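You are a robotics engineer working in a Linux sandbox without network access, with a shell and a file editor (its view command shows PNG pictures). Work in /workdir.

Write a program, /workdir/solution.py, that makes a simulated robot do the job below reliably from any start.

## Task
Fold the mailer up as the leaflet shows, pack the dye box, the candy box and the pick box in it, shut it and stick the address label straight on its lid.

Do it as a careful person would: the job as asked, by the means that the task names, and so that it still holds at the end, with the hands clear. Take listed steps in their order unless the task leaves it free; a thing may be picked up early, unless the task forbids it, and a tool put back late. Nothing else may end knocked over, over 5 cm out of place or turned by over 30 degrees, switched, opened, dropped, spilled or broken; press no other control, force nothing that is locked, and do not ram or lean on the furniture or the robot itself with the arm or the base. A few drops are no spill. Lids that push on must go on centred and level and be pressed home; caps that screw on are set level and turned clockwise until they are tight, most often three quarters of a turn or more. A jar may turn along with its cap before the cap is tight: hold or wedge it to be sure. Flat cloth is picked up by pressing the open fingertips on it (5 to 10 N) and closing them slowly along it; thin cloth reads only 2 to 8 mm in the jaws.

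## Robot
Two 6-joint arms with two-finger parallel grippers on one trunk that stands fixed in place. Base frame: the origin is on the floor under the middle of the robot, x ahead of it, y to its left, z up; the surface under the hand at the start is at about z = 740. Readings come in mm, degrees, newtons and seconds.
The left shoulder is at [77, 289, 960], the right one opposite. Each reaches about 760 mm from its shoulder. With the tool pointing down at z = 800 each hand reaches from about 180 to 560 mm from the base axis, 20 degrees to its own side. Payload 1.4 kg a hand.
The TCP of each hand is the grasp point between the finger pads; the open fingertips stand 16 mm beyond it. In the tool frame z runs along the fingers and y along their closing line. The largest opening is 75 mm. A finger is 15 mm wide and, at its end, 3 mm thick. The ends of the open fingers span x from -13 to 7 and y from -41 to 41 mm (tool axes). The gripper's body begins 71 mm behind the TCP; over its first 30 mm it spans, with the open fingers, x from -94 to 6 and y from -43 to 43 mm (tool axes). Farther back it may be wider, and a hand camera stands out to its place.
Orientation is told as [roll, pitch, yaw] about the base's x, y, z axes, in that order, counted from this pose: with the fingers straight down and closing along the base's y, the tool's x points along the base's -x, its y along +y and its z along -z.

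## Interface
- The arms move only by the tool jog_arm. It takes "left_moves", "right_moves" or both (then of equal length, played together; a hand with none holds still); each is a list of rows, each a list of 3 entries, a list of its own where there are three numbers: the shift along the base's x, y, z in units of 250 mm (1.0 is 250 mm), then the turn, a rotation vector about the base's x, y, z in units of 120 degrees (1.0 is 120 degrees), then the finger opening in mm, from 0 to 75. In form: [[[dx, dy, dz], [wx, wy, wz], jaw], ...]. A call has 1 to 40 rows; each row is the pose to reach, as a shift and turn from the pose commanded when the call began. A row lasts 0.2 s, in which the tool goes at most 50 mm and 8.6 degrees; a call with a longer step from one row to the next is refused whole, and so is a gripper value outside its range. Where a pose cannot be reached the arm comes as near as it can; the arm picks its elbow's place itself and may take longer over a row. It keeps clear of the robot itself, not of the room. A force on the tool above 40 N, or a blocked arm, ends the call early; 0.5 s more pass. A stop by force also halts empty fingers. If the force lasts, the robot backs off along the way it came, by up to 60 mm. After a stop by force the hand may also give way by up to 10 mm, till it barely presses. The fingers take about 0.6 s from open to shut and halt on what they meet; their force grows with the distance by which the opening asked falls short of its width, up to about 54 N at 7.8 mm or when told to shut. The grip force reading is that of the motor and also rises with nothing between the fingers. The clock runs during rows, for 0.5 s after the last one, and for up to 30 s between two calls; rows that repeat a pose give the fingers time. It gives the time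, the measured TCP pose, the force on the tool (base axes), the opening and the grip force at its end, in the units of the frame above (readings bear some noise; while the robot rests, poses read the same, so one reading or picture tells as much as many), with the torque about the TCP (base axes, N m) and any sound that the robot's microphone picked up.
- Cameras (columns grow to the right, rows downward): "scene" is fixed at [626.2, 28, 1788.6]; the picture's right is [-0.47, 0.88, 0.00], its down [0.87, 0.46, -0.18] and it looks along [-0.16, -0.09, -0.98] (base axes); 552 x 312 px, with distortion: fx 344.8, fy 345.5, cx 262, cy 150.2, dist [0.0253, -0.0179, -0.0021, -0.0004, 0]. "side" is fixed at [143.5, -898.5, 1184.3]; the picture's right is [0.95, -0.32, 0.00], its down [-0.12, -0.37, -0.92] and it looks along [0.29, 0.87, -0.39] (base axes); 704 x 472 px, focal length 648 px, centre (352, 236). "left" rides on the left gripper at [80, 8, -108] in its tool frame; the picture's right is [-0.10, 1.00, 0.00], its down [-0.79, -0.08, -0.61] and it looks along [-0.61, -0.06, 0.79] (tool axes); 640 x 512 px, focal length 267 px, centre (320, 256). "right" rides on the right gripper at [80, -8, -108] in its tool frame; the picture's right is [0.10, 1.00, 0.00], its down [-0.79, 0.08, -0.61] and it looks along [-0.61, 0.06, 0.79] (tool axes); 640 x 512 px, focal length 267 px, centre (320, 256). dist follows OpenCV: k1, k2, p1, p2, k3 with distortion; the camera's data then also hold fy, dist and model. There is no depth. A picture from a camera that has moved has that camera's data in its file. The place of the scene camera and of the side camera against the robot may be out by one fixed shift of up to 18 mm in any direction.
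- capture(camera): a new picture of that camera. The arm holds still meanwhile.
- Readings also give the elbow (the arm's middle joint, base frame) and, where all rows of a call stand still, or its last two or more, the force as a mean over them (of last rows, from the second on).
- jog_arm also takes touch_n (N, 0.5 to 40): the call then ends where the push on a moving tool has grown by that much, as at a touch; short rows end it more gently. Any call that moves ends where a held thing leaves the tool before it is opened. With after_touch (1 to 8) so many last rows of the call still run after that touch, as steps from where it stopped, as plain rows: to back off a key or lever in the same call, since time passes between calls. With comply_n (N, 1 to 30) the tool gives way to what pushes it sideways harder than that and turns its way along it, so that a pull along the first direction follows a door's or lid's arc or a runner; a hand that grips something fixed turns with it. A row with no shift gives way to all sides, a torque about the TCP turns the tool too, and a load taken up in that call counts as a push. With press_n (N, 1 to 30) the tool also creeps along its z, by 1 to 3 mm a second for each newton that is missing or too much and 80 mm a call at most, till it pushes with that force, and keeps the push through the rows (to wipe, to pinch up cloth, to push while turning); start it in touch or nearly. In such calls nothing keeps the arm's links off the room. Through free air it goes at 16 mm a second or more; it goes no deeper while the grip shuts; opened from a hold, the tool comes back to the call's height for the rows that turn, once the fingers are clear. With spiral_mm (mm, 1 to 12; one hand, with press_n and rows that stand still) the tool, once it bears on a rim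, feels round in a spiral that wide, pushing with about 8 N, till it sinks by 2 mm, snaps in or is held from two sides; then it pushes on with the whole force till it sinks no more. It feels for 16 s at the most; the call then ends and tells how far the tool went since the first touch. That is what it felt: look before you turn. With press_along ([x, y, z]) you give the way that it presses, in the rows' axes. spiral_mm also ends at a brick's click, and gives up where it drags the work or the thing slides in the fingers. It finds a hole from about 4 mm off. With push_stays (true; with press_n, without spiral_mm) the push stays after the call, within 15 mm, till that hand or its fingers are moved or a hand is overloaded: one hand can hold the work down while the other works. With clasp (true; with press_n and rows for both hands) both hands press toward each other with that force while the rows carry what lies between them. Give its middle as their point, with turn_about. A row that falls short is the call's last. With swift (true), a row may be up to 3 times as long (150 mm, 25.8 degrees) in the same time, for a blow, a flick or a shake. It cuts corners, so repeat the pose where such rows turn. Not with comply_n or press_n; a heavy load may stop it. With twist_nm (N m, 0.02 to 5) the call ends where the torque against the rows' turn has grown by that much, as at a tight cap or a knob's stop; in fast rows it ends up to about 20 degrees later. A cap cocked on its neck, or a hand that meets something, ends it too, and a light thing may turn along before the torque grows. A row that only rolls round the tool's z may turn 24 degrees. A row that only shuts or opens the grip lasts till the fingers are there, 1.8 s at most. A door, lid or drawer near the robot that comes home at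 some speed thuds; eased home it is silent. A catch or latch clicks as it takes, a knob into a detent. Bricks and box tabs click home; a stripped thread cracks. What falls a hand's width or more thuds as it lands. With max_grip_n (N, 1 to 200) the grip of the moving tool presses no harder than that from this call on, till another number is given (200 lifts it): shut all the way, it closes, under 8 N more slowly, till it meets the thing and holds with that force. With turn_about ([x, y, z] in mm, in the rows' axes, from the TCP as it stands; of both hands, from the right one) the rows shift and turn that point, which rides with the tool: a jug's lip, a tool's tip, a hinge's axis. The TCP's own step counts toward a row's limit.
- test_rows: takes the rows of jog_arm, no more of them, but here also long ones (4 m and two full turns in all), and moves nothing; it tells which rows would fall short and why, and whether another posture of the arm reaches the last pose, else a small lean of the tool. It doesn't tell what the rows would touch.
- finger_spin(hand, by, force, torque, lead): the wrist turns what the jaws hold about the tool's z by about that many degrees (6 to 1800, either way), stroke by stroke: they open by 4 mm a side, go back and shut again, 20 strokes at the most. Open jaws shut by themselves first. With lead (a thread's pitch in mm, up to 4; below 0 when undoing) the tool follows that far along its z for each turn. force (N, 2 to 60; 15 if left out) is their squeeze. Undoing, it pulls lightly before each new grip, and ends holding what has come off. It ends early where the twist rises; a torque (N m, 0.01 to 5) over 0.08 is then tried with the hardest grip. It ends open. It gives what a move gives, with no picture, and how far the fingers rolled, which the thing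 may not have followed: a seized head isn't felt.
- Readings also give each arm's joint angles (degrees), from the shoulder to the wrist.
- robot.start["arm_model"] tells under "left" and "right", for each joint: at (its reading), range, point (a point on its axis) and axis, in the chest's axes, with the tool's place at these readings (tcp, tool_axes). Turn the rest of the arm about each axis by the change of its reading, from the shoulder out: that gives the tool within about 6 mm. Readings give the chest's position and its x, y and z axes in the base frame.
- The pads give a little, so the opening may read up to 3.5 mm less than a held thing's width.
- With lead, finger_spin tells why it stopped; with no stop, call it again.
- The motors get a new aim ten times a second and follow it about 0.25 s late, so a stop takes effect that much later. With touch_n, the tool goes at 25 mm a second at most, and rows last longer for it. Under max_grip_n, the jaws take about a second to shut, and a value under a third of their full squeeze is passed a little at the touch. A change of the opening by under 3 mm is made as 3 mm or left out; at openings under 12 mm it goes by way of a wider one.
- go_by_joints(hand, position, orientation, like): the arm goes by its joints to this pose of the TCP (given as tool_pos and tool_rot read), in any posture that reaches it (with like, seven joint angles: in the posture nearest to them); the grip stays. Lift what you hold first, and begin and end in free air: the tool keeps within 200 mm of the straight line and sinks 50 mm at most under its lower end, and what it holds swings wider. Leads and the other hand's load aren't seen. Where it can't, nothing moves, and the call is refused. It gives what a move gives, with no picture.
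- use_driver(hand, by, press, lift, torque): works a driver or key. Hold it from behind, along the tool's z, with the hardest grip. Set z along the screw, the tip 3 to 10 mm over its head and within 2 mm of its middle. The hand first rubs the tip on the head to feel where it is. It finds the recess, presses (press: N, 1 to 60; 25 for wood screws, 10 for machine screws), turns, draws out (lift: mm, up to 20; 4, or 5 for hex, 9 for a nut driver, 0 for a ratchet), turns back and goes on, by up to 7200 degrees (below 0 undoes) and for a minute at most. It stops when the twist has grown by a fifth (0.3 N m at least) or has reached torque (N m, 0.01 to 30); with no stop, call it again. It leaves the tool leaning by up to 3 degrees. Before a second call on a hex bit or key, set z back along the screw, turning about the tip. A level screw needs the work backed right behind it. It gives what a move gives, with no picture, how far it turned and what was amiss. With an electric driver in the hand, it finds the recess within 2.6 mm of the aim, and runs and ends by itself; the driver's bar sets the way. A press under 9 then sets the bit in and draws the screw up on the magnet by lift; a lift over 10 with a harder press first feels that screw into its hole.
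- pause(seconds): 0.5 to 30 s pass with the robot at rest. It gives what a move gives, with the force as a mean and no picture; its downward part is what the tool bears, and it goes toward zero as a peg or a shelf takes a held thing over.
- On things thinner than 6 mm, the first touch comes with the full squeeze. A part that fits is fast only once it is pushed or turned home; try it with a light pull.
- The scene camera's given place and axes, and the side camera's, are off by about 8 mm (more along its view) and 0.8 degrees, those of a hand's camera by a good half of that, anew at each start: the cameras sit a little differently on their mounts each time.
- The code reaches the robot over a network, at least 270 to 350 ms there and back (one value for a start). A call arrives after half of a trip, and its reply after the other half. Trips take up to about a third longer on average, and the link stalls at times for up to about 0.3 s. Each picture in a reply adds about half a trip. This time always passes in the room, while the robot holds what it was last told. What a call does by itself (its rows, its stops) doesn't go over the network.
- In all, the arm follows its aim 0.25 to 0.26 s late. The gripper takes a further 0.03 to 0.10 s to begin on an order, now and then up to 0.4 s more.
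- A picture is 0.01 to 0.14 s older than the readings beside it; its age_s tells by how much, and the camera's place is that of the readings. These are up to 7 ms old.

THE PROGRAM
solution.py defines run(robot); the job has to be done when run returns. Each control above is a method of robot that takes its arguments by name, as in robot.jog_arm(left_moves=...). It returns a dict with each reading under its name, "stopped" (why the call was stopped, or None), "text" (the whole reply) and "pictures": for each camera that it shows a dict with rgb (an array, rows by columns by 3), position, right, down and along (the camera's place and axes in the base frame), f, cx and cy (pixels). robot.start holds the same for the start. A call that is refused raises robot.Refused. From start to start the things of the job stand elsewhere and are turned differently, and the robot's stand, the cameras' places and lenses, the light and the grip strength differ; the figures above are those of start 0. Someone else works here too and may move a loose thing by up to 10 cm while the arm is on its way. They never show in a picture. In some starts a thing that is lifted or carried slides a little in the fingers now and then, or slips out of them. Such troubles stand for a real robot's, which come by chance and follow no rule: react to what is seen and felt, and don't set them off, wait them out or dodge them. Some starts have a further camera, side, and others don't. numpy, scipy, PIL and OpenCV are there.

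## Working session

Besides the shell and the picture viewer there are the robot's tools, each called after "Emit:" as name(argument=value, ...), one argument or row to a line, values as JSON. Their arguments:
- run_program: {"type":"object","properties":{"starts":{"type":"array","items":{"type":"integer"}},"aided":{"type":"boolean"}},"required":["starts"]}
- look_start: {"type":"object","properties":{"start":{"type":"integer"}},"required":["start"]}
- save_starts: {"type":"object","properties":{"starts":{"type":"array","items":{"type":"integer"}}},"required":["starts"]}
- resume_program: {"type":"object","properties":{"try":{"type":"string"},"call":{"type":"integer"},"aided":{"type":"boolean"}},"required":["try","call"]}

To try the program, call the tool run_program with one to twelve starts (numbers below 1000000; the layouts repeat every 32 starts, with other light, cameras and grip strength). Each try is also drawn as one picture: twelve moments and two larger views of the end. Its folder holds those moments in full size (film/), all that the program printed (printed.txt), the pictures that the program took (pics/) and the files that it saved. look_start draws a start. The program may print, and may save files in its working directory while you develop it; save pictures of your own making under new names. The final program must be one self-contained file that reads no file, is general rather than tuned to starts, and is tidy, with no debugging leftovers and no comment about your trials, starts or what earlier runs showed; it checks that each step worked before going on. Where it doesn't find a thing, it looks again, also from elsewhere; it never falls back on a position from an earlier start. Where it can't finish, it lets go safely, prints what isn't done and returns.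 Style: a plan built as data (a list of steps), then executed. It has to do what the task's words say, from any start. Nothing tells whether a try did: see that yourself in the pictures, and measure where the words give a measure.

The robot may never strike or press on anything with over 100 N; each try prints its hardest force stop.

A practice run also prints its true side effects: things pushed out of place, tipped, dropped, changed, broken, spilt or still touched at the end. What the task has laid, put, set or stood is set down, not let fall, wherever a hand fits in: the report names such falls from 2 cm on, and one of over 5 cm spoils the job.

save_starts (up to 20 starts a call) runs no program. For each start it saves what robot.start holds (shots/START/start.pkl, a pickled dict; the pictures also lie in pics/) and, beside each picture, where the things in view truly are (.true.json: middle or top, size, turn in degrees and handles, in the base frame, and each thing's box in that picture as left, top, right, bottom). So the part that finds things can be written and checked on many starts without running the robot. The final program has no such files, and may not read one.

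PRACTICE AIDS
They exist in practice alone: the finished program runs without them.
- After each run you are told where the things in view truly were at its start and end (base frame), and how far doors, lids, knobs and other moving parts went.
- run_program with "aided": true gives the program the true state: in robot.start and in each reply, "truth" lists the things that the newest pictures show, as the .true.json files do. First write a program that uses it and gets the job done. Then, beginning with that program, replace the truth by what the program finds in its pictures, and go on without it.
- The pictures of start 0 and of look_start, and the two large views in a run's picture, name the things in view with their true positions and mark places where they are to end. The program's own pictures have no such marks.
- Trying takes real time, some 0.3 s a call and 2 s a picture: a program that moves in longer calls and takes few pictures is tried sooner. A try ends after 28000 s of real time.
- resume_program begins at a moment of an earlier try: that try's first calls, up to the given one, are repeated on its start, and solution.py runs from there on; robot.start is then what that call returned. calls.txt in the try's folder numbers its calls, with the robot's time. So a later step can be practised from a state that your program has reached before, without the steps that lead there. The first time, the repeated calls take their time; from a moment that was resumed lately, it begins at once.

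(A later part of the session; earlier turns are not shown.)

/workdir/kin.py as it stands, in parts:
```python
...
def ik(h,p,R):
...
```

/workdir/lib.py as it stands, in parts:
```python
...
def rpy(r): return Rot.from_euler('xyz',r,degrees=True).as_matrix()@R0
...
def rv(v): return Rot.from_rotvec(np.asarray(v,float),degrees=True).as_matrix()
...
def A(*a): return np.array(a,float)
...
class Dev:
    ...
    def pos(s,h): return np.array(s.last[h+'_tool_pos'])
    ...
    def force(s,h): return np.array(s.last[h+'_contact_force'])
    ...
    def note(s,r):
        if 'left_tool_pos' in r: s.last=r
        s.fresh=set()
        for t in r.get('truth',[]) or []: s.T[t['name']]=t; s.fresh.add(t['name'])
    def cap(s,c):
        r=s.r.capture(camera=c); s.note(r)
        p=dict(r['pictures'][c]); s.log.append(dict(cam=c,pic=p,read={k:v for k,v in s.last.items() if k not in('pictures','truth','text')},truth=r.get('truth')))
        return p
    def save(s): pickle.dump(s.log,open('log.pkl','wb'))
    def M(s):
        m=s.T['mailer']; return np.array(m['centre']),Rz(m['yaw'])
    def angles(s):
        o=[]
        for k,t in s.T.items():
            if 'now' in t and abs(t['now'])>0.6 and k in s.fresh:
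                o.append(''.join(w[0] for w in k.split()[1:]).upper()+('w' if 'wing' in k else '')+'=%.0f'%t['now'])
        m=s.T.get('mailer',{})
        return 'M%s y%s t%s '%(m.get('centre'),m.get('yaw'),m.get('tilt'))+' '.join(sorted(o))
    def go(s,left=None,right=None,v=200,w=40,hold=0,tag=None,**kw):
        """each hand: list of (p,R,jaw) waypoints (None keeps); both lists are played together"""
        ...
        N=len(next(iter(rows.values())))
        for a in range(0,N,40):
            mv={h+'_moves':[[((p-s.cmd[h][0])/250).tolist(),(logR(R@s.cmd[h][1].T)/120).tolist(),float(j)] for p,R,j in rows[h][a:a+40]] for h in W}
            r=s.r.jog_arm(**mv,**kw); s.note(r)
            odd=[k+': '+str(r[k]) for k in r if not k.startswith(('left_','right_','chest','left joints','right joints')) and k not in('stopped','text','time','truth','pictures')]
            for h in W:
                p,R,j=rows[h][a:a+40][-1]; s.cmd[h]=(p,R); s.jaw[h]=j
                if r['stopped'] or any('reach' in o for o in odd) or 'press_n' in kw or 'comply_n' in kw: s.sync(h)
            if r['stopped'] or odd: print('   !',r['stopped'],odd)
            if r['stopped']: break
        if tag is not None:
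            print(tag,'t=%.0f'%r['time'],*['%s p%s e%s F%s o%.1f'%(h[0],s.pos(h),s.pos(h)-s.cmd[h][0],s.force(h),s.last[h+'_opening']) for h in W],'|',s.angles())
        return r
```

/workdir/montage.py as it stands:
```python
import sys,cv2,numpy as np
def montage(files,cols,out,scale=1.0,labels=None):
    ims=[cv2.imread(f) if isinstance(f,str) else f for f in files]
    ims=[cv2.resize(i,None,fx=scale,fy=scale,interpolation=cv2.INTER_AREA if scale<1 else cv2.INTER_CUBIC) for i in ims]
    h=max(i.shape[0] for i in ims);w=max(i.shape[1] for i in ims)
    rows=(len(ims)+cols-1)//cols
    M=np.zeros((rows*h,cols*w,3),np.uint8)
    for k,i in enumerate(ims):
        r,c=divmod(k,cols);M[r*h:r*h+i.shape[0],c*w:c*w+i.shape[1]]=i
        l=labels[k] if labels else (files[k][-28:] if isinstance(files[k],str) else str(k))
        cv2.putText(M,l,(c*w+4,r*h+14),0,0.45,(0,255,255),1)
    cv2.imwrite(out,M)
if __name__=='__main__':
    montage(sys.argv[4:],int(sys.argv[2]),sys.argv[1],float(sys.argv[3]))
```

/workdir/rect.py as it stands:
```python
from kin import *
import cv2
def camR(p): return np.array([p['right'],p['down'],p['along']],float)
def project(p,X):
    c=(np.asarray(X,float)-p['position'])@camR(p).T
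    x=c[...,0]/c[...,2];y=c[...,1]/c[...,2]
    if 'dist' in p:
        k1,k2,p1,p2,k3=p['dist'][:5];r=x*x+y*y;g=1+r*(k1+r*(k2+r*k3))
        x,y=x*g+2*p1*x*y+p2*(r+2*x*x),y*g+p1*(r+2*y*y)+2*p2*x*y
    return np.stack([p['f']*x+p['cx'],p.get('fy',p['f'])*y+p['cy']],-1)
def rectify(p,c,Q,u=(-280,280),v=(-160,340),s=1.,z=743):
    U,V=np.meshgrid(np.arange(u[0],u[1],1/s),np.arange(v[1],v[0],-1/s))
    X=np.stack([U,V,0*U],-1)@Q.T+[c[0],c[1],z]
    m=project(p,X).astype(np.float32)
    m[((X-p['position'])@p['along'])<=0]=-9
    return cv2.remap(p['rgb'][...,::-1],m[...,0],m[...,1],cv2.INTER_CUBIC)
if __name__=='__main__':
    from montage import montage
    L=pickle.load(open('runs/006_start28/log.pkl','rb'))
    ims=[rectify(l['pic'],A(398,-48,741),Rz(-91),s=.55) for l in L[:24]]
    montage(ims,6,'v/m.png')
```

Emit:
run_program(
  starts=[7],
)

```text
start 7: the program ran to its end; ended at 16 s after 10 calls; force stops 0; side effects: none; picture: runs/007_start7/film.png
truly, at the start (base frame, mm): mailer middle [313.0, -97.0, 741.0], turned -90.0 degrees; dye box middle [461.0, 221.0, 748.0], turned 178.0 degrees; mailer inside top [317.0, -97.0, 743.0], turned -90.0 degrees; candy box middle [470.0, 99.0, 748.0], turned -95.0 degrees; pick box middle [462.0, -398.0, 748.0], turned -116.0 degrees; address label middle [569.0, -409.0, 815.0], turned -86.0 degrees; fresh egg middle [268.0, 430.0, 772.0], turned -90.0 degrees; fresh egg middle [268.0, 368.0, 772.0], turned -90.0 degrees; fresh egg middle [340.0, 430.0, 772.0], turned -90.0 degrees; fresh egg middle [340.0, 368.0, 772.0], turned -90.0 degrees; fresh egg middle [268.0, 306.0, 772.0], turned -90.0 degrees; pulp tray middle [304.0, 368.0, 749.0], turned -90.0 degrees; fresh egg middle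 [340.0, 306.0, 772.0], turned -90.0 degrees; rack handle middle [257.0, 505.0, 762.0], turned -90.0 degrees; water beaker middle [382.0, 488.0, 773.0], turned -90.0 degrees; mailer right wall top middle [312.0, -273.0, 741.0], turned to 0.0 degrees (shut 90.0, open 0.0)
truly, at the end (base frame, mm): mailer middle [313.0, -97.0, 741.0], turned -90.0 degrees; dye box middle [461.0, 221.0, 748.0], turned 178.0 degrees; mailer inside top [317.0, -97.0, 743.0], turned -90.0 degrees; candy box middle [470.0, 99.0, 748.0], turned -95.0 degrees; pick box middle [462.0, -398.0, 748.0], turned -116.0 degrees; address label middle [569.0, -409.0, 815.0], turned -86.0 degrees; fresh egg middle [268.0, 306.0, 772.0], turned -90.0 degrees; fresh egg middle [268.0, 368.0, 772.0], turned -90.0 degrees; fresh egg middle [340.0, 306.0, 772.0], turned -90.0 degrees; fresh egg middle [340.0, 368.0, 772.0], turned -90.0 degrees; pulp tray middle [304.0, 368.0, 749.0], turned -90.0 degrees; fresh egg middle [268.0, 430.0, 772.0], turned -90.0 degrees; fresh egg middle [340.0, 430.0, 772.0], turned -90.0 degrees; water beaker middle [382.0, 488.0, 773.0], turned -90.0 degrees; rack handle middle [257.0, 505.0, 762.0], turned -90.0 degrees; cooker lid middle [487.0, 378.0, 778.0], turned -88.0 degrees
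truly, parts that move: mailer right wall top turns from 90 (shut) to 0 (open) degrees: 0 at the start, 0 to 0 on the way, 0 at the end; mailer right inner wall turns from 90 (shut) to 0 (open) degrees: 0 at the start, 0 to 0 on the way, 0 at the end; mailer right outer wall turns from 90 (shut) to 0 (open) degrees: -0 at the start, -0 to -0 on the way, -0 at the end
x t=3 r p[ 473.9 -446.3 1015. ] e[-6.1  3.7 -5. ] F[-3.9  1.8 -1. ] o0.0 | MNone yNone tNone 
[ 458.9 -675.  1011.4] [-53.7  23.8 116.  -49.7  49.  -17. ]
b t=6 r p[ 457.3 -674.8 1009. ] e[-1.6  0.2 -2.4] F[-1.4  2.2  1.1] o0.0 | MNone yNone tNone 
[ 458.9 -675.  1011.4] [-50.8  23.9 122.  -55.9  51.9 -62. ]
b t=10 r p[ 457.5 -674.7 1011.8] e[-1.4  0.3  0.4] F[-2.   3.1  0.2] o0.0 | MNone yNone tNone 
[ 458.9 -675.  1011.4] [ -50.4   29.1  124.2  -63.4   52.2 -107. ]
b t=13 r p[ 458.8 -674.5 1010.4] e[-0.1  0.5 -1. ] F[-0.6  1.   1.8] o0.0 | MNone yNone tNone 
[ 458.9 -675.  1011.4] [ -50.4   29.1  124.2  -63.4   52.2 -107. ]
b t=16 r p[ 458.7 -674.5 1010.8] e[-0.2  0.5 -0.6] F[-0.2  0.4  0.6] o75.1 | MNone yNone tNone
```

```bash
cd /workdir; python3 - <<'E'
from rect import *
from montage import montage
import glob
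L=pickle.load(open(sorted(glob.glob('runs/*/log.pkl'))[-1],'rb'))
ims=[]
for l in L:
    p=l['pic'];r=l['read'];t=np.array(r['right_tool_pos']);R=rpy(r['right_tool_rot'])
    z=R[:,2];w=np.cross(p['along'],z)
    Z,W=np.meshgrid(np.arange(-200,50,1/3.5),np.arange(-110,110,1/3.5))
    m=project(p,t+Z[...,None]*z+W[...,None]*w).astype(np.float32)
    im=cv2.remap(p['rgb'][...,::-1],m[...,0],m[...,1],cv2.INTER_CUBIC);im=(255*(im/255.)**.55).astype(np.uint8)
    for a in range(-200,50,10):
        for b in range(-110,110,10): cv2.circle(im,(int((a+200)*3.5),int((b+110)*3.5)),3 if a%50==0 and b%50==0 else 1,(0,0,255) if a or b else (0,255,0),-1)
    ims.append(im)
montage(ims,2,'v/m.png',.9)
E
```

```text
(no output)
```

View /workdir/v/m.png

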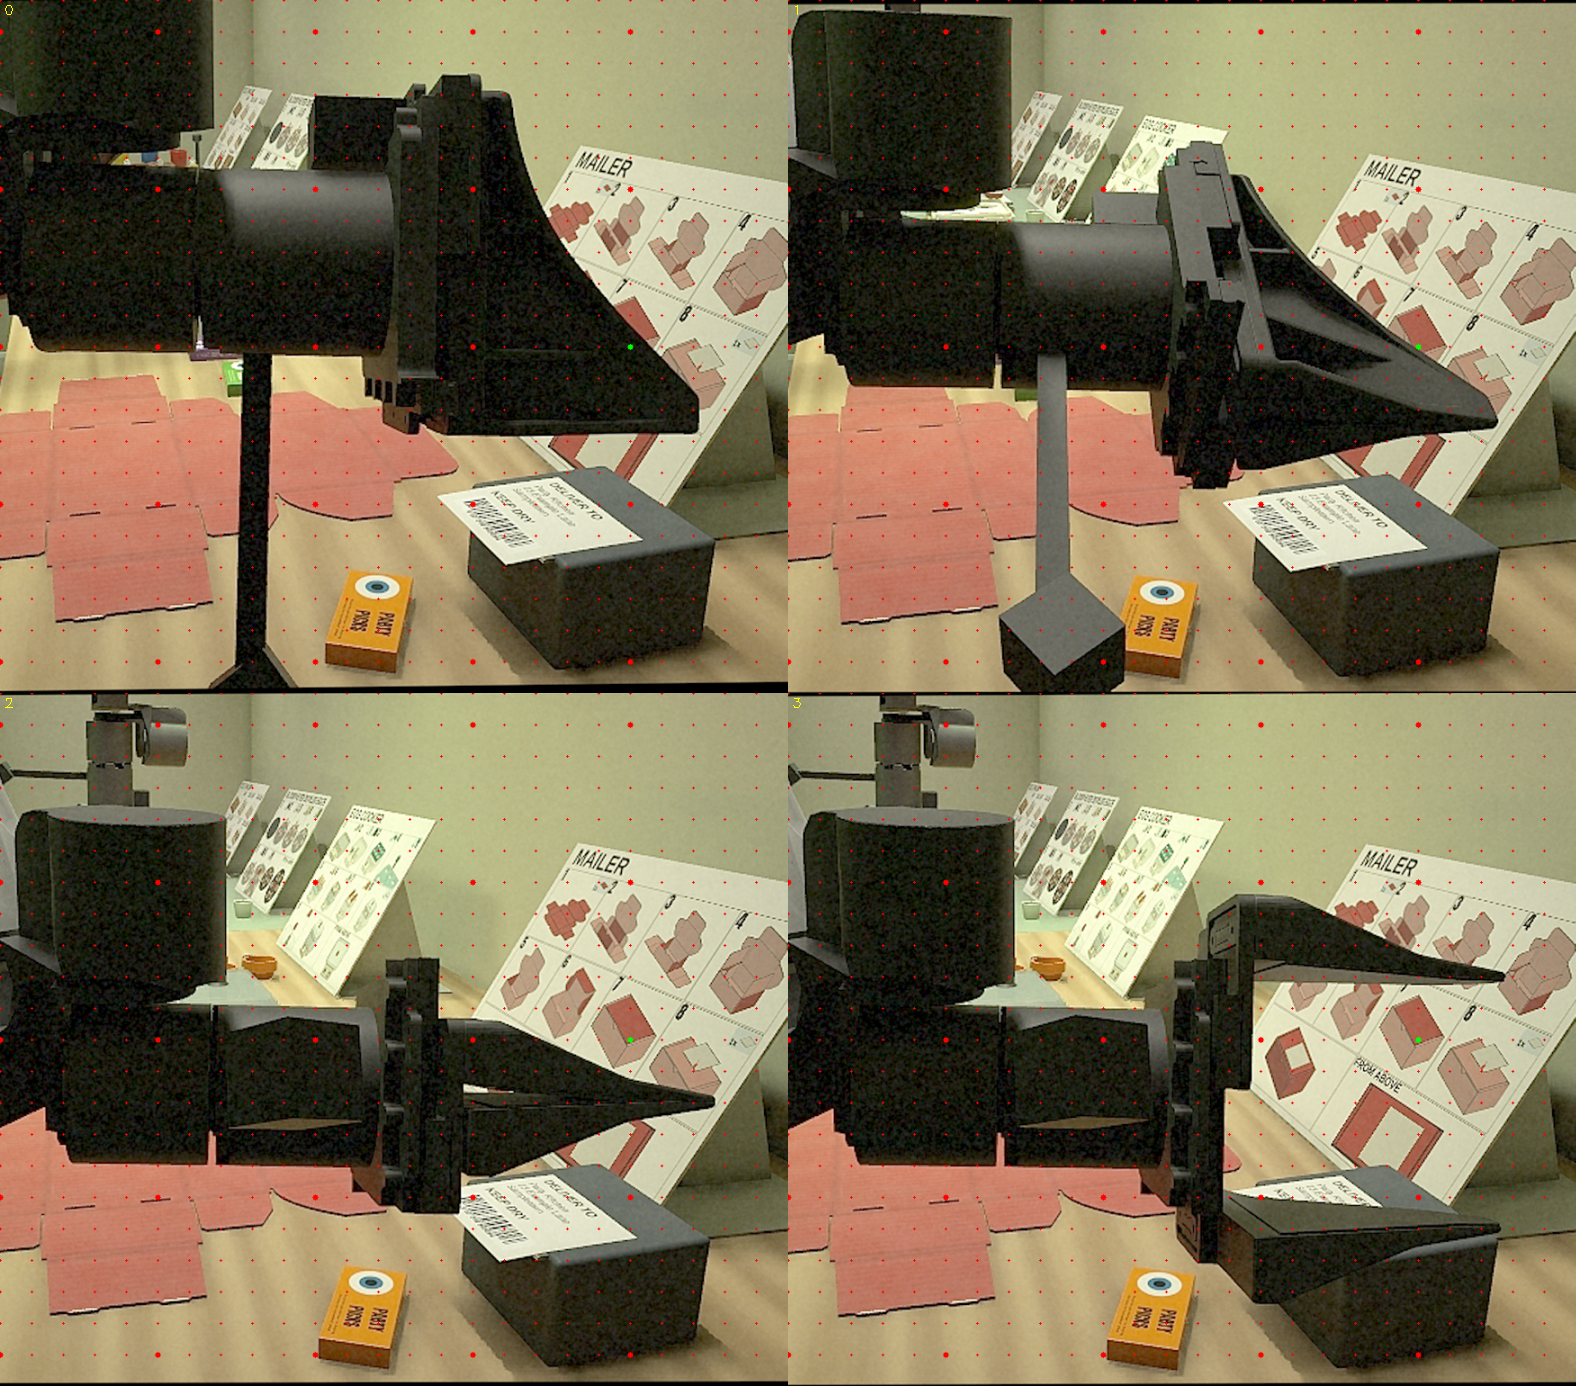

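```bash
cd /workdir; cat > solution.py <<'E'
import sys; sys.path.insert(0,'/workdir')
from kin import *
def run(robot):
    d=Dev(robot)
    c,Q=d.M(); c[2]=740
    def P(u,v,z): return c+Q@A(u,v,z)
    def tip(u,v,z,R): return (P(u,v,z)-16*R[:,2],R,0)
    Rl=rpy([0,0,0]); Rr=rpy([0,0,-91])
    d.go(left=tip(-60,-20,100,Rl),right=tip(275,0,140,Rr))
    d.go(left=tip(-60,-20,20,Rl),right=tip(275,0,30,Rr),tag='above')
    d.go(left=tip(-60,-20,-4,Rl),right=tip(275,0,-3,Rr),v=40,tag='down')
    d.cap('side');d.cap('right')
    for u in (260,255,251,247):
        d.go(right=tip(u,0,-2,Rr),v=30,tag='u%d'%u)
    d.cap('side');d.cap('right')
    for z in (3,8,14,22,32):
        d.go(right=tip(247-z*z/200,0,z,Rr),v=30,tag='z%d'%z)
    d.cap('side');d.cap('right')
    d.save()
E
```

```text
(no output)
```

Emit:
run_program(
  starts=[28],
  aided=true,
)

```text
start 28: the program ran to its end; ended at 20 s after 18 calls; force stops 0; side effects: pk box is still touched; picture: runs/008_start28/film.png
truly, at the start (base frame, mm): mailer middle [398.0, -48.0, 741.0], turned -91.0 degrees; dye box middle [297.0, 176.0, 748.0], turned -103.0 degrees; mailer inside top [402.0, -48.0, 743.0], turned -91.0 degrees; candy box middle [419.0, 259.0, 748.0], turned -114.0 degrees; pick box middle [312.0, -389.0, 748.0], turned 175.0 degrees; address label middle [557.0, -285.0, 815.0], turned -121.0 degrees; mailer left front ear middle [308.0, 79.0, 741.0], turned to -0.0 degrees (shut 90.0, open 0.0); mailer right front ear middle [303.0, -173.0, 741.0], turned to -0.0 degrees (shut 90.0, open 0.0); mailer right outer wall middle [396.0, -187.0, 741.0], turned to -0.0 degrees (shut 90.0, open 0.0); mailer right wall top middle [395.0, -225.0, 741.0], turned to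 0.0 degrees (shut 90.0, open 0.0); mailer left wall top middle [401.0, 128.0, 741.0], turned to 0.0 degrees (shut 90.0, open 0.0); mailer left outer wall middle [400.0, 90.0, 741.0], turned to -0.0 degrees (shut 90.0, open 0.0); mailer right inner wall middle [395.0, -263.0, 741.0], turned to 0.0 degrees (shut 90.0, open 0.0); mailer left inner wall middle [402.0, 166.0, 741.0], turned to 0.0 degrees (shut 90.0, open 0.0); mailer right back ear middle [489.0, -176.0, 741.0], turned to 0.0 degrees (shut 90.0, open 0.0); mailer front wall middle [304.0, -47.0, 741.0], turned to 0.0 degrees (shut 90.0, open 0.0)
truly, at the end (base frame, mm): mailer middle [398.0, -48.0, 741.0], turned -91.0 degrees; dye box middle [297.0, 176.0, 748.0], turned -103.0 degrees; mailer inside top [402.0, -48.0, 743.0], turned -91.0 degrees; candy box middle [419.0, 259.0, 748.0], turned -114.0 degrees; pick box middle [312.0, -389.0, 748.0], turned 175.0 degrees; address label middle [557.0, -285.0, 815.0], turned -121.0 degrees; mailer right inner wall middle [395.0, -263.0, 742.0], turned to -0.0 degrees (shut 90.0, open 0.0); mailer left outer wall middle [400.0, 90.0, 741.0], turned to 0.0 degrees (shut 90.0, open 0.0); mailer right wall top middle [395.0, -225.0, 742.0], turned to -0.0 degrees (shut 90.0, open 0.0); mailer left front ear middle [307.0, 79.0, 742.0], turned to 0.0 degrees (shut 90.0, open 0.0); mailer front wall middle [304.0, -47.0, 741.0], turned to 0.0 degrees (shut 90.0, open 0.0); mailer right outer wall middle [396.0, -187.0, 742.0], turned to 0.0 degrees (shut 90.0, open 0.0); mailer left wall top middle [401.0, 129.0, 742.0], turned to -0.0 degrees (shut 90.0, open 0.0); mailer left back ear middle [493.0, 76.0, 741.0], turned to 0.0 degrees (shut 90.0, open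 0.0); mailer back wall middle [492.0, -50.0, 741.0], turned to 0.0 degrees (shut 90.0, open 0.0); mailer left inner wall middle [402.0, 166.0, 742.0], turned to -0.0 degrees (shut 90.0, open 0.0)
truly, parts that move: mailer left front ear turns from 90 (shut) to 0 (open) degrees: -0 at the start, -0 to -0 on the way, 0 at the end; mailer right front ear turns from 90 (shut) to 0 (open) degrees: -0 at the start, -0 to -0 on the way, -0 at the end; mailer right outer wall turns from 90 (shut) to 0 (open) degrees: -0 at the start, -0 to -0 on the way, 0 at the end; mailer right wall top turns from 90 (shut) to 0 (open) degrees: 0 at the start, 0 to 0 on the way, -0 at the end; mailer left wall top turns from 90 (shut) to 0 (open) degrees: 0 at the start, 0 to 0 on the way, -0 at the end; mailer left outer wall turns from 90 (shut) to 0 (open) degrees: -0 at the start, -0 to -0 on the way, 0 at the end; mailer right inner wall turns from 90 (shut) to 0 (open) degrees: 0 at the start, 0 to 0 on the way, -0 at the end; mailer left inner wall turns from 90 (shut) to 0 (open) degrees: 0 at the start, 0 to 0 on the way, -0 at the end
above t=4 l p[374.6  13.5 778.8] e[-4.5  1.2  2.8] F[-0.7  0.5  0.7] o0.0 r p[ 383.3 -322.3  788. ] e[-9.9  0.7  2. ] F[ 0.2 -0.4  1.3] o0.0 | M[398.0, -48.0, 741.0] y-91.0 t0 
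down t=6 l p[377.2  11.9 760.4] e[-1.9 -0.4  8.4] F[-0.2  0.9 12.1] o0.0 r p[ 389.7 -324.   755.1] e[-3.5 -1.   2.1] F[-0.7  0.5  4. ] o0.0 | M[398.0, -48.0, 741.0] y-91.0 t0 
u260 t=9 r p[ 390.2 -320.2  755.1] e[ -3.3 -12.2   1.1] F[ 0.1 -7.9 11.3] o0.0 | M[398.0, -48.0, 741.0] y-91.0 t0 
u255 t=10 r p[ 390.1 -318.8  755. ] e[ -3.4 -15.8   1. ] F[-1.1 -9.5 13.2] o0.0 | M[398.0, -48.0, 741.0] y-91.0 t0 
u251 t=11 r p[ 390.3 -318.1  755.1] e[ -3.3 -19.1   1.1] F[ -1.6 -11.8  14.6] o0.0 | M[398.0, -48.0, 741.0] y-91.0 t0 
u247 t=12 r p[ 390.2 -317.6  755.1] e[ -3.5 -22.6   1.1] F[ -1.5 -11.8  16.3] o0.0 | M[398.0, -48.0, 741.0] y-91.0 t0 
z3 t=14 r p[ 392.8 -301.2  758. ] e[-0.9 -6.3 -1. ] F[ 1.2 -2.4  0.3] o0.0 | M[398.0, -48.0, 741.0] y-91.0 t0 
z8 t=15 r p[ 393.3 -297.5  761.5] e[-0.4 -2.9 -2.5] F[ 1.6 -1.7 -2.1] o0.0 | M[398.0, -48.0, 741.0] y-91.0 t0 
z14 t=16 r p[ 392.9 -294.9  766.6] e[-0.8 -0.9 -3.4] F[ 0.4 -0.8 -2.4] o0.0 | M[398.0, -48.0, 741.0] y-91.0 t0 
z22 t=17 r p[ 393.7 -293.7  776. ] e[-0.  -1.2 -2. ] F[ 0.2 -0.4 -2.4] o0.0 | M[398.0, -48.0, 741.0] y-91.0 t0 
z32 t=18 r p[ 394.2 -290.9  785.6] e[ 0.4 -1.1 -2.4] F[ 1.   0.3 -1.9] o0.0 | M[398.0, -48.0, 741.0] y-91.0 t0
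```

```bash
cd /workdir; python3 - <<'E'
s=open('lib.py').read()
s=s.replace("if r['stopped'] or odd: print('   !',r['stopped'],odd)","if (r['stopped'] or odd) and not ('touch_n' in kw and 'changed by' in str(r['stopped'])): print('   !',str(r['stopped'])[:90],[o[:160] for o in odd if o[:9]!='stopped i'])")
s=s.replace("return 'M%s y%s t%s '%(m.get('centre'),m.get('yaw'),m.get('tilt'))+","return 'M%s y%s t%s '%(np.array(m.get('centre',[0])).astype(int),m.get('yaw'),m.get('tilt'))+")
open('lib.py','w').write(s)
E
cat > solution.py <<'E'
import sys; sys.path.insert(0,'/workdir')
from kin import *
def run(robot):
    d=Dev(robot)
    def P(u,v,z):
        c,Q=d.M(); c[2]=740; return c+Q@A(u,v,z)
    def tip(u,v,z,R): return (P(u,v,z)-16*R[:,2],R,0)
    Rl=rpy([0,0,0])
    d.go(left=tip(-60,-20,100,Rl),right=tip(275,0,140,Rl))
    d.go(left=tip(-60,-20,20,Rl),hold=2)
    d.go(left=tip(-60,-20,-4,Rl),v=40,tag='down')
    for name,Rr,off in (('flat',rpy([0,0,-91]),7),('side0',rpy([0,0,0]),2),('side25',rv([25,0,0])@rpy([0,0,0]),2),('side45',rv([45,0,0])@rpy([0,0,0]),2),('flat30',rv([30,0,0])@rpy([0,0,-91]),7)):
        print(name,ik('right',*tip(260,0,0,Rr)[:2]))
        d.go(right=tip(257+off,0,60,Rr));d.go(right=tip(257+off,0,15,Rr),hold=2)
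        d.go(right=tip(257+off,0,-15,Rr),touch_n=4)
        p=d.cmd['right'][0]; 
        d.go(right=(p+P(-18,0,0)-P(0,0,0),),v=8,press_n=1.5,press_along=[0,0,-1],tag=' slid')
        d.cap('right')
        p=d.cmd['right'][0]; 
        d.go(right=(p+P(-3,0,15)-P(0,0,0),),v=20,tag=' lift')
        d.cap('side');print(d.angles())
        d.go(right=(p+P(20,0,15)-P(0,0,0),),v=50)
    d.save()
E
```

```text
(no output)
```

Emit:
run_program(
  starts=[28],
  aided=true,
)

```text
start 28: the program ran to its end; ended at 72 s after 43 calls; force stops 0; side effects: pk box is still touched; picture: runs/009_start28/film.png
truly, at the start (base frame, mm): mailer middle [398.0, -48.0, 741.0], turned -91.0 degrees; dye box middle [297.0, 176.0, 748.0], turned -103.0 degrees; mailer inside top [402.0, -48.0, 743.0], turned -91.0 degrees; candy box middle [419.0, 259.0, 748.0], turned -114.0 degrees; pick box middle [312.0, -389.0, 748.0], turned 175.0 degrees; address label middle [557.0, -285.0, 815.0], turned -121.0 degrees; mailer left front ear middle [308.0, 79.0, 741.0], turned to -0.0 degrees (shut 90.0, open 0.0); mailer right front ear middle [303.0, -173.0, 741.0], turned to -0.0 degrees (shut 90.0, open 0.0); mailer right outer wall middle [396.0, -187.0, 741.0], turned to -0.0 degrees (shut 90.0, open 0.0); mailer right wall top middle [395.0, -225.0, 741.0], turned to 0.0 degrees (shut 90.0, open 0.0); mailer left wall top middle [401.0, 128.0, 741.0], turned to 0.0 degrees (shut 90.0, open 0.0); mailer left outer wall middle [400.0, 90.0, 741.0], turned to -0.0 degrees (shut 90.0, open 0.0); mailer right inner wall middle [395.0, -263.0, 741.0], turned to 0.0 degrees (shut 90.0, open 0.0); mailer left inner wall middle [402.0, 166.0, 741.0], turned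 to 0.0 degrees (shut 90.0, open 0.0); mailer right back ear middle [489.0, -176.0, 741.0], turned to 0.0 degrees (shut 90.0, open 0.0); mailer front wall middle [304.0, -47.0, 741.0], turned to 0.0 degrees (shut 90.0, open 0.0)
truly, at the end (base frame, mm): mailer middle [401.0, -18.0, 741.0], turned -91.0 degrees; dye box middle [296.0, 185.0, 748.0], turned -99.0 degrees; mailer inside top [405.0, -18.0, 743.0], turned -91.0 degrees; candy box middle [418.0, 279.0, 748.0], turned -108.0 degrees; pick box middle [312.0, -389.0, 748.0], turned 175.0 degrees; address label middle [556.0, -285.0, 815.0], turned -121.0 degrees; mailer right inner wall middle [397.0, -232.0, 742.0], turned to 0.0 degrees (shut 90.0, open 0.0); mailer front wall middle [307.0, -16.0, 742.0], turned to 0.0 degrees (shut 90.0, open 0.0); mailer right wall top middle [398.0, -195.0, 742.0], turned to -0.0 degrees (shut 90.0, open 0.0); mailer left outer wall middle [403.0, 121.0, 742.0], turned to 0.0 degrees (shut 90.0, open 0.0); mailer left front ear middle [311.0, 110.0, 742.0], turned to 0.1 degrees (shut 90.0, open 0.0); mailer back wall middle [495.0, -19.0, 741.0], turned to -0.0 degrees (shut 90.0, open 0.0); mailer right outer wall middle [398.0, -156.0, 742.0], turned to 0.0 degrees (shut 90.0, open 0.0); mailer left wall top middle [404.0, 159.0, 742.0], turned to -0.0 degrees (shut 90.0, open 0.0); mailer left back ear middle [496.0, 107.0, 742.0], turned to 0.0 degrees (shut 90.0, open 0.0); mailer right back ear middle [491.0, -146.0, 742.0], turned to 0.0 degrees (shut 90.0, open 0.0)
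truly, parts that move: mailer left front ear turns from 90 (shut) to 0 (open) degrees: -0 at the start, -0 to 0.1 on the way, 0.1 at the end; mailer right front ear turns from 90 (shut) to 0 (open) degrees: -0 at the start, -0 to -0 on the way, -0 at the end; mailer right outer wall turns from 90 (shut) to 0 (open) degrees: -0 at the start, -0 to 4.4 on the way, 0 at the end; mailer right wall top turns from 90 (shut) to 0 (open) degrees: 0 at the start, 0 to 2.2 on the way, -0 at the end; mailer left wall top turns from 90 (shut) to 0 (open) degrees: 0 at the start, 0 to 0 on the way, -0 at the end; mailer left outer wall turns from 90 (shut) to 0 (open) degrees: -0 at the start, -0 to 0.1 on the way, 0 at the end; mailer right inner wall turns from 90 (shut) to 0 (open) degrees: 0 at the start, 0 to 1.9 on the way, 0 at the end; mailer left inner wall turns from 90 (shut) to 0 (open) degrees: 0 at the start, 0 to 0 on the way, -0 at the end
down t=5 l p[376.1  12.3 760.3] e[-3.  -0.   8.3] F[ 1.2 -0.6 13.6] o0.0 | M[398 -48 741] y-91.0 t0 
flat [ -8.9  33.2 117.5  29.2  90.   82.1]
 slid t=15 r p[ 389.2 -300.8  756. ] e[0. 0. 0.] F[ 0.9 -2.3  0.9] o0.0 | M[398 -48 741] y-91.0 t0 
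 lift t=17 r p[ 390.5 -296.6  768.4] e[ 1.2  1.2 -2.6] F[ 0.4 -1.9 -1.8] o0.0 | M[398 -45 741] y-91.0 t0 RIW=2 ROW=3 RWT=2
M[398 -45 741] y-91.0 t0 RIW=2 ROW=3 RWT=2
side0 [ -0.8  39.6 105.6  34.8  90.   -0.8]
 slid t=29 r p[ 393.8 -287.4  755.2] e[0. 0. 0.] F[-3.2 -3.9  3.6] o0.0 | M[398 -40 742] y-91.0 t0 RIW=1 RWT=1
 lift t=31 r p[ 394.7 -280.3  765.2] e[ 0.8  4.1 -5. ] F[ 0.2 -1.1 -2.8] o0.0 | M[399 -33 742] y-91.0 t0 RIW=1 ROW=3 RWT=2
M[399 -33 742] y-91.0 t0 RIW=1 ROW=3 RWT=2
side25 [-10.5  44.4 101.7  38.8  65.4 -11.5]
 slid t=42 r p[ 395.1 -283.   754.5] e[0. 0. 0.] F[ -0.9 -10.    4.6] o0.0 | M[400 -29 742] y-91.0 t0 RIW=1 RWT=1
 lift t=44 r p[ 395.3 -273.5  767. ] e[ 0.1  6.5 -2.5] F[ 1.5 -2.  -2.8] o0.0 | M[401 -19 742] y-91.0 t0 RIW=2 ROW=4 RWT=2
M[401 -18 742] y-91.0 t0 RIW=2 ROW=4 RWT=2
side45 [-15.7  53.9  93.9  47.3  47.1 -21.7]
 slid t=54 r p[ 395.9 -254.1  750.4] e[0. 0. 0.] F[ 2.3 -4.5  4.5] o0.0 | M[401 -18 741] y-91.0 t0 
 lift t=56 r p[ 398.3 -254.9  756.2] e[ 2.3 -3.8 -9.2] F[ 2.5 -3.  -3.5] o0.0 | M[401 -18 741] y-91.0 t0 
M[401 -18 741] y-91.0 t0 
flat30 [-17.7  45.3 109.8  34.9  61.6  70.8]
 slid t=68 r p[ 400.5 -280.3  755.4] e[0. 0. 0.] F[ 2.2 -4.9  2. ] o0.0 | M[401 -18 741] y-91.0 t0 
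 lift t=70 r p[ 401.1 -275.2  768.3] e[ 0.5  2.1 -2.1] F[ 2.3 -2.5 -2.3] o0.0 | M[401 -18 741] y-91.0 t0 
M[401 -18 741] y-91.0 t0
```

```bash
cd /workdir; cat > solution.py <<'E'
import sys; sys.path.insert(0,'/workdir')
from kin import *
def run(robot):
    d=Dev(robot)
    def P(u,v,z):
        c,Q=d.M(); c[2]=740; return c+Q@A(u,v,z)
    def tip(u,v,z,R): return (P(u,v,z)-16*R[:,2],R,0)
    Rl=rpy([0,0,-30]); Rr=rpy([0,0,-91]); off=7
    d.go(left=tip(-40,-20,100,Rl),right=tip(275,0,140,Rr))
    d.go(left=tip(-40,-20,20,Rl),right=tip(257+off,0,15,Rr),hold=2)
    d.go(left=tip(-40,-20,-6,Rl),v=40,tag='down')
    d.go(right=tip(257+off,0,-15,Rr),touch_n=4)
    p=d.cmd['right'][0]; 
    d.go(right=(p+P(-18,0,0)-P(0,0,0),),v=8,press_n=1.5,press_along=[0,0,-1],tag=' slid')
    d.cap('side')
    def arc(t):
        a=np.radians([t,1.5*t,1.96*t]);return 103+np.cos(a)@[70,6.8,67],np.sin(a)@[70,6.8,67]
    d.go(right=[tip(arc(t)[0]+off-8,0,arc(t)[1]-1,Rr) for t in (2,5,10,15,20,25)],v=30,tag='25')
    d.go(right=tip(arc(25)[0]+off-8+12,0,arc(25)[1]-20,Rr),v=30,tag='back')
    for u in (190,170,150,130,110,90):
        d.go(right=tip(u+off,0,50,Rr),v=40,hold=2,tag='u%d'%u)
        d.go(right=tip(u+off+(60 if u<190 else 35),0,50,Rr),v=60,hold=3,tag='   rel')
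    d.cap('side')
    for i in range(3):
        d.note(robot.pause(seconds=10));print(d.angles(),d.force('left'))
    d.save()
E
```

```text
(no output)
```

Emit:
run_program(
  starts=[28],
  aided=true,
)

```text
start 28: the program ran to its end; ended at 82 s after 24 calls; force stops 0; side effects: pk box is still touched; picture: runs/010_start28/film.png
truly, at the start (base frame, mm): mailer middle [398.0, -48.0, 741.0], turned -91.0 degrees; dye box middle [297.0, 176.0, 748.0], turned -103.0 degrees; mailer inside top [402.0, -48.0, 743.0], turned -91.0 degrees; candy box middle [419.0, 259.0, 748.0], turned -114.0 degrees; pick box middle [312.0, -389.0, 748.0], turned 175.0 degrees; address label middle [557.0, -285.0, 815.0], turned -121.0 degrees; mailer left front ear middle [308.0, 79.0, 741.0], turned to -0.0 degrees (shut 90.0, open 0.0); mailer right front ear middle [303.0, -173.0, 741.0], turned to -0.0 degrees (shut 90.0, open 0.0); mailer right outer wall middle [396.0, -187.0, 741.0], turned to -0.0 degrees (shut 90.0, open 0.0); mailer right wall top middle [395.0, -225.0, 741.0], turned to 0.0 degrees (shut 90.0, open 0.0); mailer left wall top middle [401.0, 128.0, 741.0], turned to 0.0 degrees (shut 90.0, open 0.0); mailer left outer wall middle [400.0, 90.0, 741.0], turned to -0.0 degrees (shut 90.0, open 0.0); mailer right inner wall middle [395.0, -263.0, 741.0], turned to 0.0 degrees (shut 90.0, open 0.0); mailer left inner wall middle [402.0, 166.0, 741.0], turned to 0.0 degrees (shut 90.0, open 0.0); mailer right back ear middle [489.0, -176.0, 741.0], turned to 0.0 degrees (shut 90.0, open 0.0); mailer front wall middle [304.0, -47.0, 741.0], turned to 0.0 degrees (shut 90.0, open 0.0)
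truly, at the end (base frame, mm): mailer middle [399.0, -37.0, 741.0], turned -90.0 degrees; dye box middle [297.0, 176.0, 748.0], turned -103.0 degrees; mailer inside top [403.0, -37.0, 743.0], turned -90.0 degrees; candy box middle [419.0, 260.0, 748.0], turned -114.0 degrees; pick box middle [312.0, -389.0, 748.0], turned 175.0 degrees; address label middle [557.0, -285.0, 815.0], turned -121.0 degrees; mailer right wall top middle [398.0, -214.0, 742.0], turned to 0.5 degrees (shut 90.0, open 0.0); mailer right outer wall middle [398.0, -176.0, 742.0], turned to 0.2 degrees (shut 90.0, open 0.0); mailer right inner wall middle [398.0, -252.0, 743.0], turned to 0.4 degrees (shut 90.0, open 0.0); mailer front wall middle [305.0, -37.0, 742.0], turned to 0.0 degrees (shut 90.0, open 0.0); mailer left outer wall middle [400.0, 101.0, 742.0], turned to 0.0 degrees (shut 90.0, open 0.0); mailer right front ear middle [306.0, -163.0, 742.0], turned to 0.0 degrees (shut 90.0, open 0.0); mailer left front ear middle [307.0, 90.0, 742.0], turned to 0.0 degrees (shut 90.0, open 0.0); mailer right back ear middle [491.0, -164.0, 742.0], turned to 0.0 degrees (shut 90.0, open 0.0); mailer back wall middle [493.0, -38.0, 741.0], turned to -0.0 degrees (shut 90.0, open 0.0); mailer left wall top middle [400.0, 139.0, 742.0], turned to -0.0 degrees (shut 90.0, open 0.0)
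truly, parts that move: mailer left front ear turns from 90 (shut) to 0 (open) degrees: -0 at the start, -0 to -0 on the way, 0 at the end; mailer right front ear turns from 90 (shut) to 0 (open) degrees: -0 at the start, -0 to -0 on the way, 0 at the end; mailer right outer wall turns from 90 (shut) to 0 (open) degrees: -0 at the start, -0 to 0.3 on the way, 0.2 at the end; mailer right wall top turns from 90 (shut) to 0 (open) degrees: 0 at the start, 0 to 0.6 on the way, 0.5 at the end; mailer left wall top turns from 90 (shut) to 0 (open) degrees: 0 at the start, 0 to 0 on the way, -0 at the end; mailer left outer wall turns from 90 (shut) to 0 (open) degrees: -0 at the start, -0 to -0 on the way, 0 at the end; mailer right inner wall turns from 90 (shut) to 0 (open) degrees: 0 at the start, 0 to 0.4 on the way, 0.4 at the end; mailer left inner wall turns from 90 (shut) to 0 (open) degrees: 0 at the start, 0 to 0 on the way, 0 at the end
down t=7 l p[376.7  -7.1 760.3] e[-2.   0.6 10.3] F[ 0.2 -1.7 13.6] o0.0 | M[398 -48 741] y-91.0 t0 
 slid t=12 r p[ 391.3 -299.1  756.3] e[0. 0. 0.] F[ 0.  -1.9  1.3] o0.0 | M[398 -46 741] y-91.0 t0 
25 t=17 r p[ 394.7 -255.7  837.2] e[ 0.4  4.1 -2.1] F[-0.7 -0.1 -2.4] o0.0 | M[399 -37 741] y-90.0 t0 
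back t=19 r p[ 398.5 -258.3  822.4] e[-0.5  5.5  2.1] F[-0.6  0.7  1.7] o0.0 | M[399 -37 741] y-90.0 t0 
u190 t=21 r p[ 399.4 -229.   808.4] e[0.4 5.  2.4] F[-0.8 -0.7  2.6] o0.0 | M[399 -37 741] y-90.0 t0 
   rel t=23 r p[ 400.6 -263.3  807.1] e[1.6 5.7 1.1] F[-1.3  0.   2.1] o0.0 | M[399 -37 741] y-90.0 t0 
u170 t=26 r p[ 397.9 -208.7  806.3] e[-1.1  5.3  0.3] F[-4.  -1.2  1.4] o0.0 | M[399 -37 741] y-90.0 t0 
   rel t=28 r p[ 399.1 -268.9  804.6] e[ 0.1  5.1 -1.4] F[-1.7  0.5  0.5] o0.0 | M[399 -37 741] y-90.0 t0 
u150 t=32 r p[ 399.6 -187.9  807.3] e[0.6 6.1 1.3] F[-3.  -0.3  0.8] o0.0 | M[399 -37 741] y-90.0 t0 
   rel t=34 r p[ 399.1 -248.3  805.3] e[ 0.1  5.7 -0.7] F[ 3.9  0.5 -1.5] o0.0 | M[399 -37 741] y-90.0 t0 
u130 t=37 r p[ 399.9 -167.6  808.2] e[0.9 6.4 2.2] F[-2.5 -0.8  1.2] o0.0 | M[399 -37 741] y-90.0 t0 
   rel t=40 r p[ 398.9 -229.8  805.3] e[-0.1  4.2 -0.7] F[ 3.1  1.2 -0.4] o0.0 | M[399 -37 741] y-90.0 t0 
   ! None ['right hand out of reach, approached as far as the arm can: row 10 (row 10: the arm would meet the other arm; short by 9.0 mm and 0.0 degrees)']
u110 t=42 r p[ 399.2 -156.2  806.4] e[0. 0. 0.] F[-2.7 -1.   0.5] o0.0 | M[399 -37 741] y-90.0 t0 
   rel t=45 r p[ 400.6 -211.2  805.9] e[ 1.6  2.8 -0.1] F[ 3.4  1.4 -0.2] o0.0 | M[399 -37 741] y-90.0 t0 
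   ! None ['right hand out of reach, approached as far as the arm can: row 8 (row 8: the arm would meet the other arm; short by 11.0 mm and 0.0 degrees)']
u90 t=47 r p[ 400.5 -159.6  807.7] e[0. 0. 0.] F[-3.5 -1.8  1.1] o0.0 | M[399 -37 741] y-90.0 t0 
   rel t=49 r p[ 395.8 -194.2  804.2] e[-3.2 -0.2 -1.8] F[ 3.1  1.6 -1.8] o0.0 | M[399 -37 741] y-90.0 t0 
M[399 -37 741] y-90.0 t0  [-0.2  0.5  2.8]
M[399 -37 741] y-90.0 t0  [0.7 1.2 3.2]
M[399 -37 741] y-90.0 t0  [-1.  0.  4.]
```

```bash
cd /workdir; python3 - <<'E'
s=open('solution.py').read()
s=s.replace("d.go(left=tip(-40,-20,-6,Rl),v=40,tag='down')","d.go(left=tip(-70,-20,-10,Rl),touch_n=4);d.go(left=(None,),hold=8,press_n=12,push_stays=True,tag='down')")
s=s.replace("tip(-40,","tip(-70,").replace("rpy([0,0,-30])","rpy([0,0,0])")
s=s.replace("v=30,tag='25')","v=30,tag='25');print(d.force('left'),d.pos('left'))")
s=s.replace("""    d.cap('side')
    def arc""","""    d.cap('side');print(d.force('left'),d.pos('left'))
    def arc""")
open('solution.py','w').write(s)
s=open('lib.py').read()
s=s.replace("'%s p%s e%s F%s o%.1f'%(h[0],s.pos(h),s.pos(h)-s.cmd[h][0],s.force(h),s.last[h+'_opening'])","'%s p%s e%s F%s'%(h[0],*[x.round().astype(int) for x in(s.pos(h),s.pos(h)-s.cmd[h][0],s.force(h))])")
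open('lib.py','w').write(s)
E
```

```text
(no output)
```

Emit:
run_program(
  starts=[28],
  aided=true,
)

```text
start 28: the program ran to its end; ended at 88 s after 25 calls; force stops 0; side effects: pk box is still touched; picture: runs/011_start28/film.png
truly, at the start (base frame, mm): mailer middle [398.0, -48.0, 741.0], turned -91.0 degrees; dye box middle [297.0, 176.0, 748.0], turned -103.0 degrees; mailer inside top [402.0, -48.0, 743.0], turned -91.0 degrees; candy box middle [419.0, 259.0, 748.0], turned -114.0 degrees; pick box middle [312.0, -389.0, 748.0], turned 175.0 degrees; address label middle [557.0, -285.0, 815.0], turned -121.0 degrees; mailer left front ear middle [308.0, 79.0, 741.0], turned to -0.0 degrees (shut 90.0, open 0.0); mailer right front ear middle [303.0, -173.0, 741.0], turned to -0.0 degrees (shut 90.0, open 0.0); mailer right outer wall middle [396.0, -187.0, 741.0], turned to -0.0 degrees (shut 90.0, open 0.0); mailer right wall top middle [395.0, -225.0, 741.0], turned to 0.0 degrees (shut 90.0, open 0.0); mailer left wall top middle [401.0, 128.0, 741.0], turned to 0.0 degrees (shut 90.0, open 0.0); mailer left outer wall middle [400.0, 90.0, 741.0], turned to -0.0 degrees (shut 90.0, open 0.0); mailer right inner wall middle [395.0, -263.0, 741.0], turned to 0.0 degrees (shut 90.0, open 0.0); mailer left inner wall middle [402.0, 166.0, 741.0], turned to 0.0 degrees (shut 90.0, open 0.0); mailer right back ear middle [489.0, -176.0, 741.0], turned to 0.0 degrees (shut 90.0, open 0.0); mailer front wall middle [304.0, -47.0, 741.0], turned to 0.0 degrees (shut 90.0, open 0.0)
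truly, at the end (base frame, mm): mailer middle [398.0, -48.0, 741.0], turned -91.0 degrees; dye box middle [297.0, 176.0, 748.0], turned -103.0 degrees; mailer inside top [402.0, -48.0, 743.0], turned -91.0 degrees; candy box middle [419.0, 259.0, 748.0], turned -114.0 degrees; pick box middle [312.0, -389.0, 748.0], turned 175.0 degrees; address label middle [557.0, -285.0, 815.0], turned -121.0 degrees; mailer right outer wall middle [397.0, -186.0, 741.0], turned to -0.0 degrees (shut 90.0, open 0.0); mailer left outer wall middle [400.0, 91.0, 741.0], turned to 0.0 degrees (shut 90.0, open 0.0); mailer right wall top middle [396.0, -225.0, 742.0], turned to 0.5 degrees (shut 90.0, open 0.0); mailer left front ear middle [307.0, 80.0, 742.0], turned to 0.0 degrees (shut 90.0, open 0.0); mailer right inner wall middle [396.0, -263.0, 742.0], turned to 0.7 degrees (shut 90.0, open 0.0); mailer left wall top middle [400.0, 129.0, 742.0], turned to -0.0 degrees (shut 90.0, open 0.0); mailer front wall middle [305.0, -47.0, 741.0], turned to 0.0 degrees (shut 90.0, open 0.0); mailer right front ear middle [304.0, -173.0, 742.0], turned to -0.0 degrees (shut 90.0, open 0.0); mailer right back ear middle [489.0, -175.0, 742.0], turned to -0.0 degrees (shut 90.0, open 0.0); mailer left back ear middle [493.0, 77.0, 741.0], turned to 0.0 degrees (shut 90.0, open 0.0)
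truly, parts that move: mailer left front ear turns from 90 (shut) to 0 (open) degrees: -0 at the start, -0 to -0 on the way, 0 at the end; mailer right front ear turns from 90 (shut) to 0 (open) degrees: -0 at the start, -0 to -0 on the way, -0 at the end; mailer right outer wall turns from 90 (shut) to 0 (open) degrees: -0 at the start, -0 to -0 on the way, -0 at the end; mailer right wall top turns from 90 (shut) to 0 (open) degrees: 0 at the start, 0 to 0.6 on the way, 0.5 at the end; mailer left wall top turns from 90 (shut) to 0 (open) degrees: 0 at the start, 0 to 0 on the way, -0 at the end; mailer left outer wall turns from 90 (shut) to 0 (open) degrees: -0 at the start, -0 to -0 on the way, 0 at the end; mailer right inner wall turns from 90 (shut) to 0 (open) degrees: 0 at the start, 0 to 0.7 on the way, 0.7 at the end; mailer left inner wall turns from 90 (shut) to 0 (open) degrees: 0 at the start, 0 to 0 on the way, -0 at the end
down t=10 l p[378  23 760] e[0 0 0] F[ 0  1 14] | M[398 -48 741] y-91.0 t0 
 slid t=15 r p[ 391 -304  756] e[0 0 0] F[ 1 -7  4] | M[398 -48 741] y-91.0 t0 
[-0.3  1.9 13.5] [377.6  22.6 759.6]
25 t=21 r p[ 394 -254  838] e[ 0  9 -2] F[ 1  0 -2] | M[398 -48 741] y-91.0 t0 RIW=1
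[ 2.9 -2.  12.1] [376.9  21.8 760. ]
back t=22 r p[ 394 -265  823] e[ 0 10  2] F[0 0 2] | M[398 -48 741] y-91.0 t0 RIW=1
u190 t=24 r p[ 395 -235  808] e[ 0 10  2] F[0 0 2] | M[398 -48 741] y-91.0 t0 RIW=1
   rel t=26 r p[ 395 -270  806] e[ 1 10  0] F[-4  0  1] | M[398 -48 741] y-91.0 t0 RIW=1
u170 t=29 r p[ 393 -215  806] e[-2 10  0] F[-2 -1  0] | M[398 -48 741] y-91.0 t0 RIW=1
   rel t=32 r p[ 395 -276  805] e[ 1  9 -1] F[-3  0  0] | M[398 -48 741] y-91.0 t0 RIW=1
u150 t=35 r p[ 395 -195  806] e[-1 10  0] F[-3 -1  0] | M[398 -48 741] y-91.0 t0 RIW=1
   rel t=38 r p[ 395 -255  805] e[ 1 10 -1] F[ 2  0 -2] | M[398 -48 741] y-91.0 t0 RIW=1
u130 t=41 r p[ 396 -174  808] e[ 1 11  2] F[-3 -2  1] | M[398 -48 741] y-91.0 t0 RIW=1
   rel t=43 r p[ 395 -236  805] e[ 1  9 -1] F[ 3  0 -1] | M[398 -48 741] y-91.0 t0 RIW=1
u110 t=46 r p[ 397 -153  806] e[ 1 12  0] F[-3 -1  0] | M[398 -48 741] y-91.0 t0 RIW=1
   rel t=49 r p[ 394 -213  805] e[ 0 12 -1] F[ 4  1 -1] | M[398 -48 741] y-91.0 t0 RIW=1
u90 t=52 r p[ 398 -132  808] e[ 2 12  2] F[-4 -2  1] | M[398 -48 741] y-91.0 t0 
   rel t=54 r p[ 395 -194  805] e[ 0 11 -1] F[ 3  1 -1] | M[398 -48 741] y-91.0 t0 RIW=1
M[398 -48 741] y-91.0 t0 RIW=1 [ 0.8  0.5 14.2]
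M[398 -48 741] y-91.0 t0 RIW=1 [ 0.2  0.3 12.7]
M[398 -48 741] y-91.0 t0 RIW=1 [ 1.8  0.1 13.4]
```

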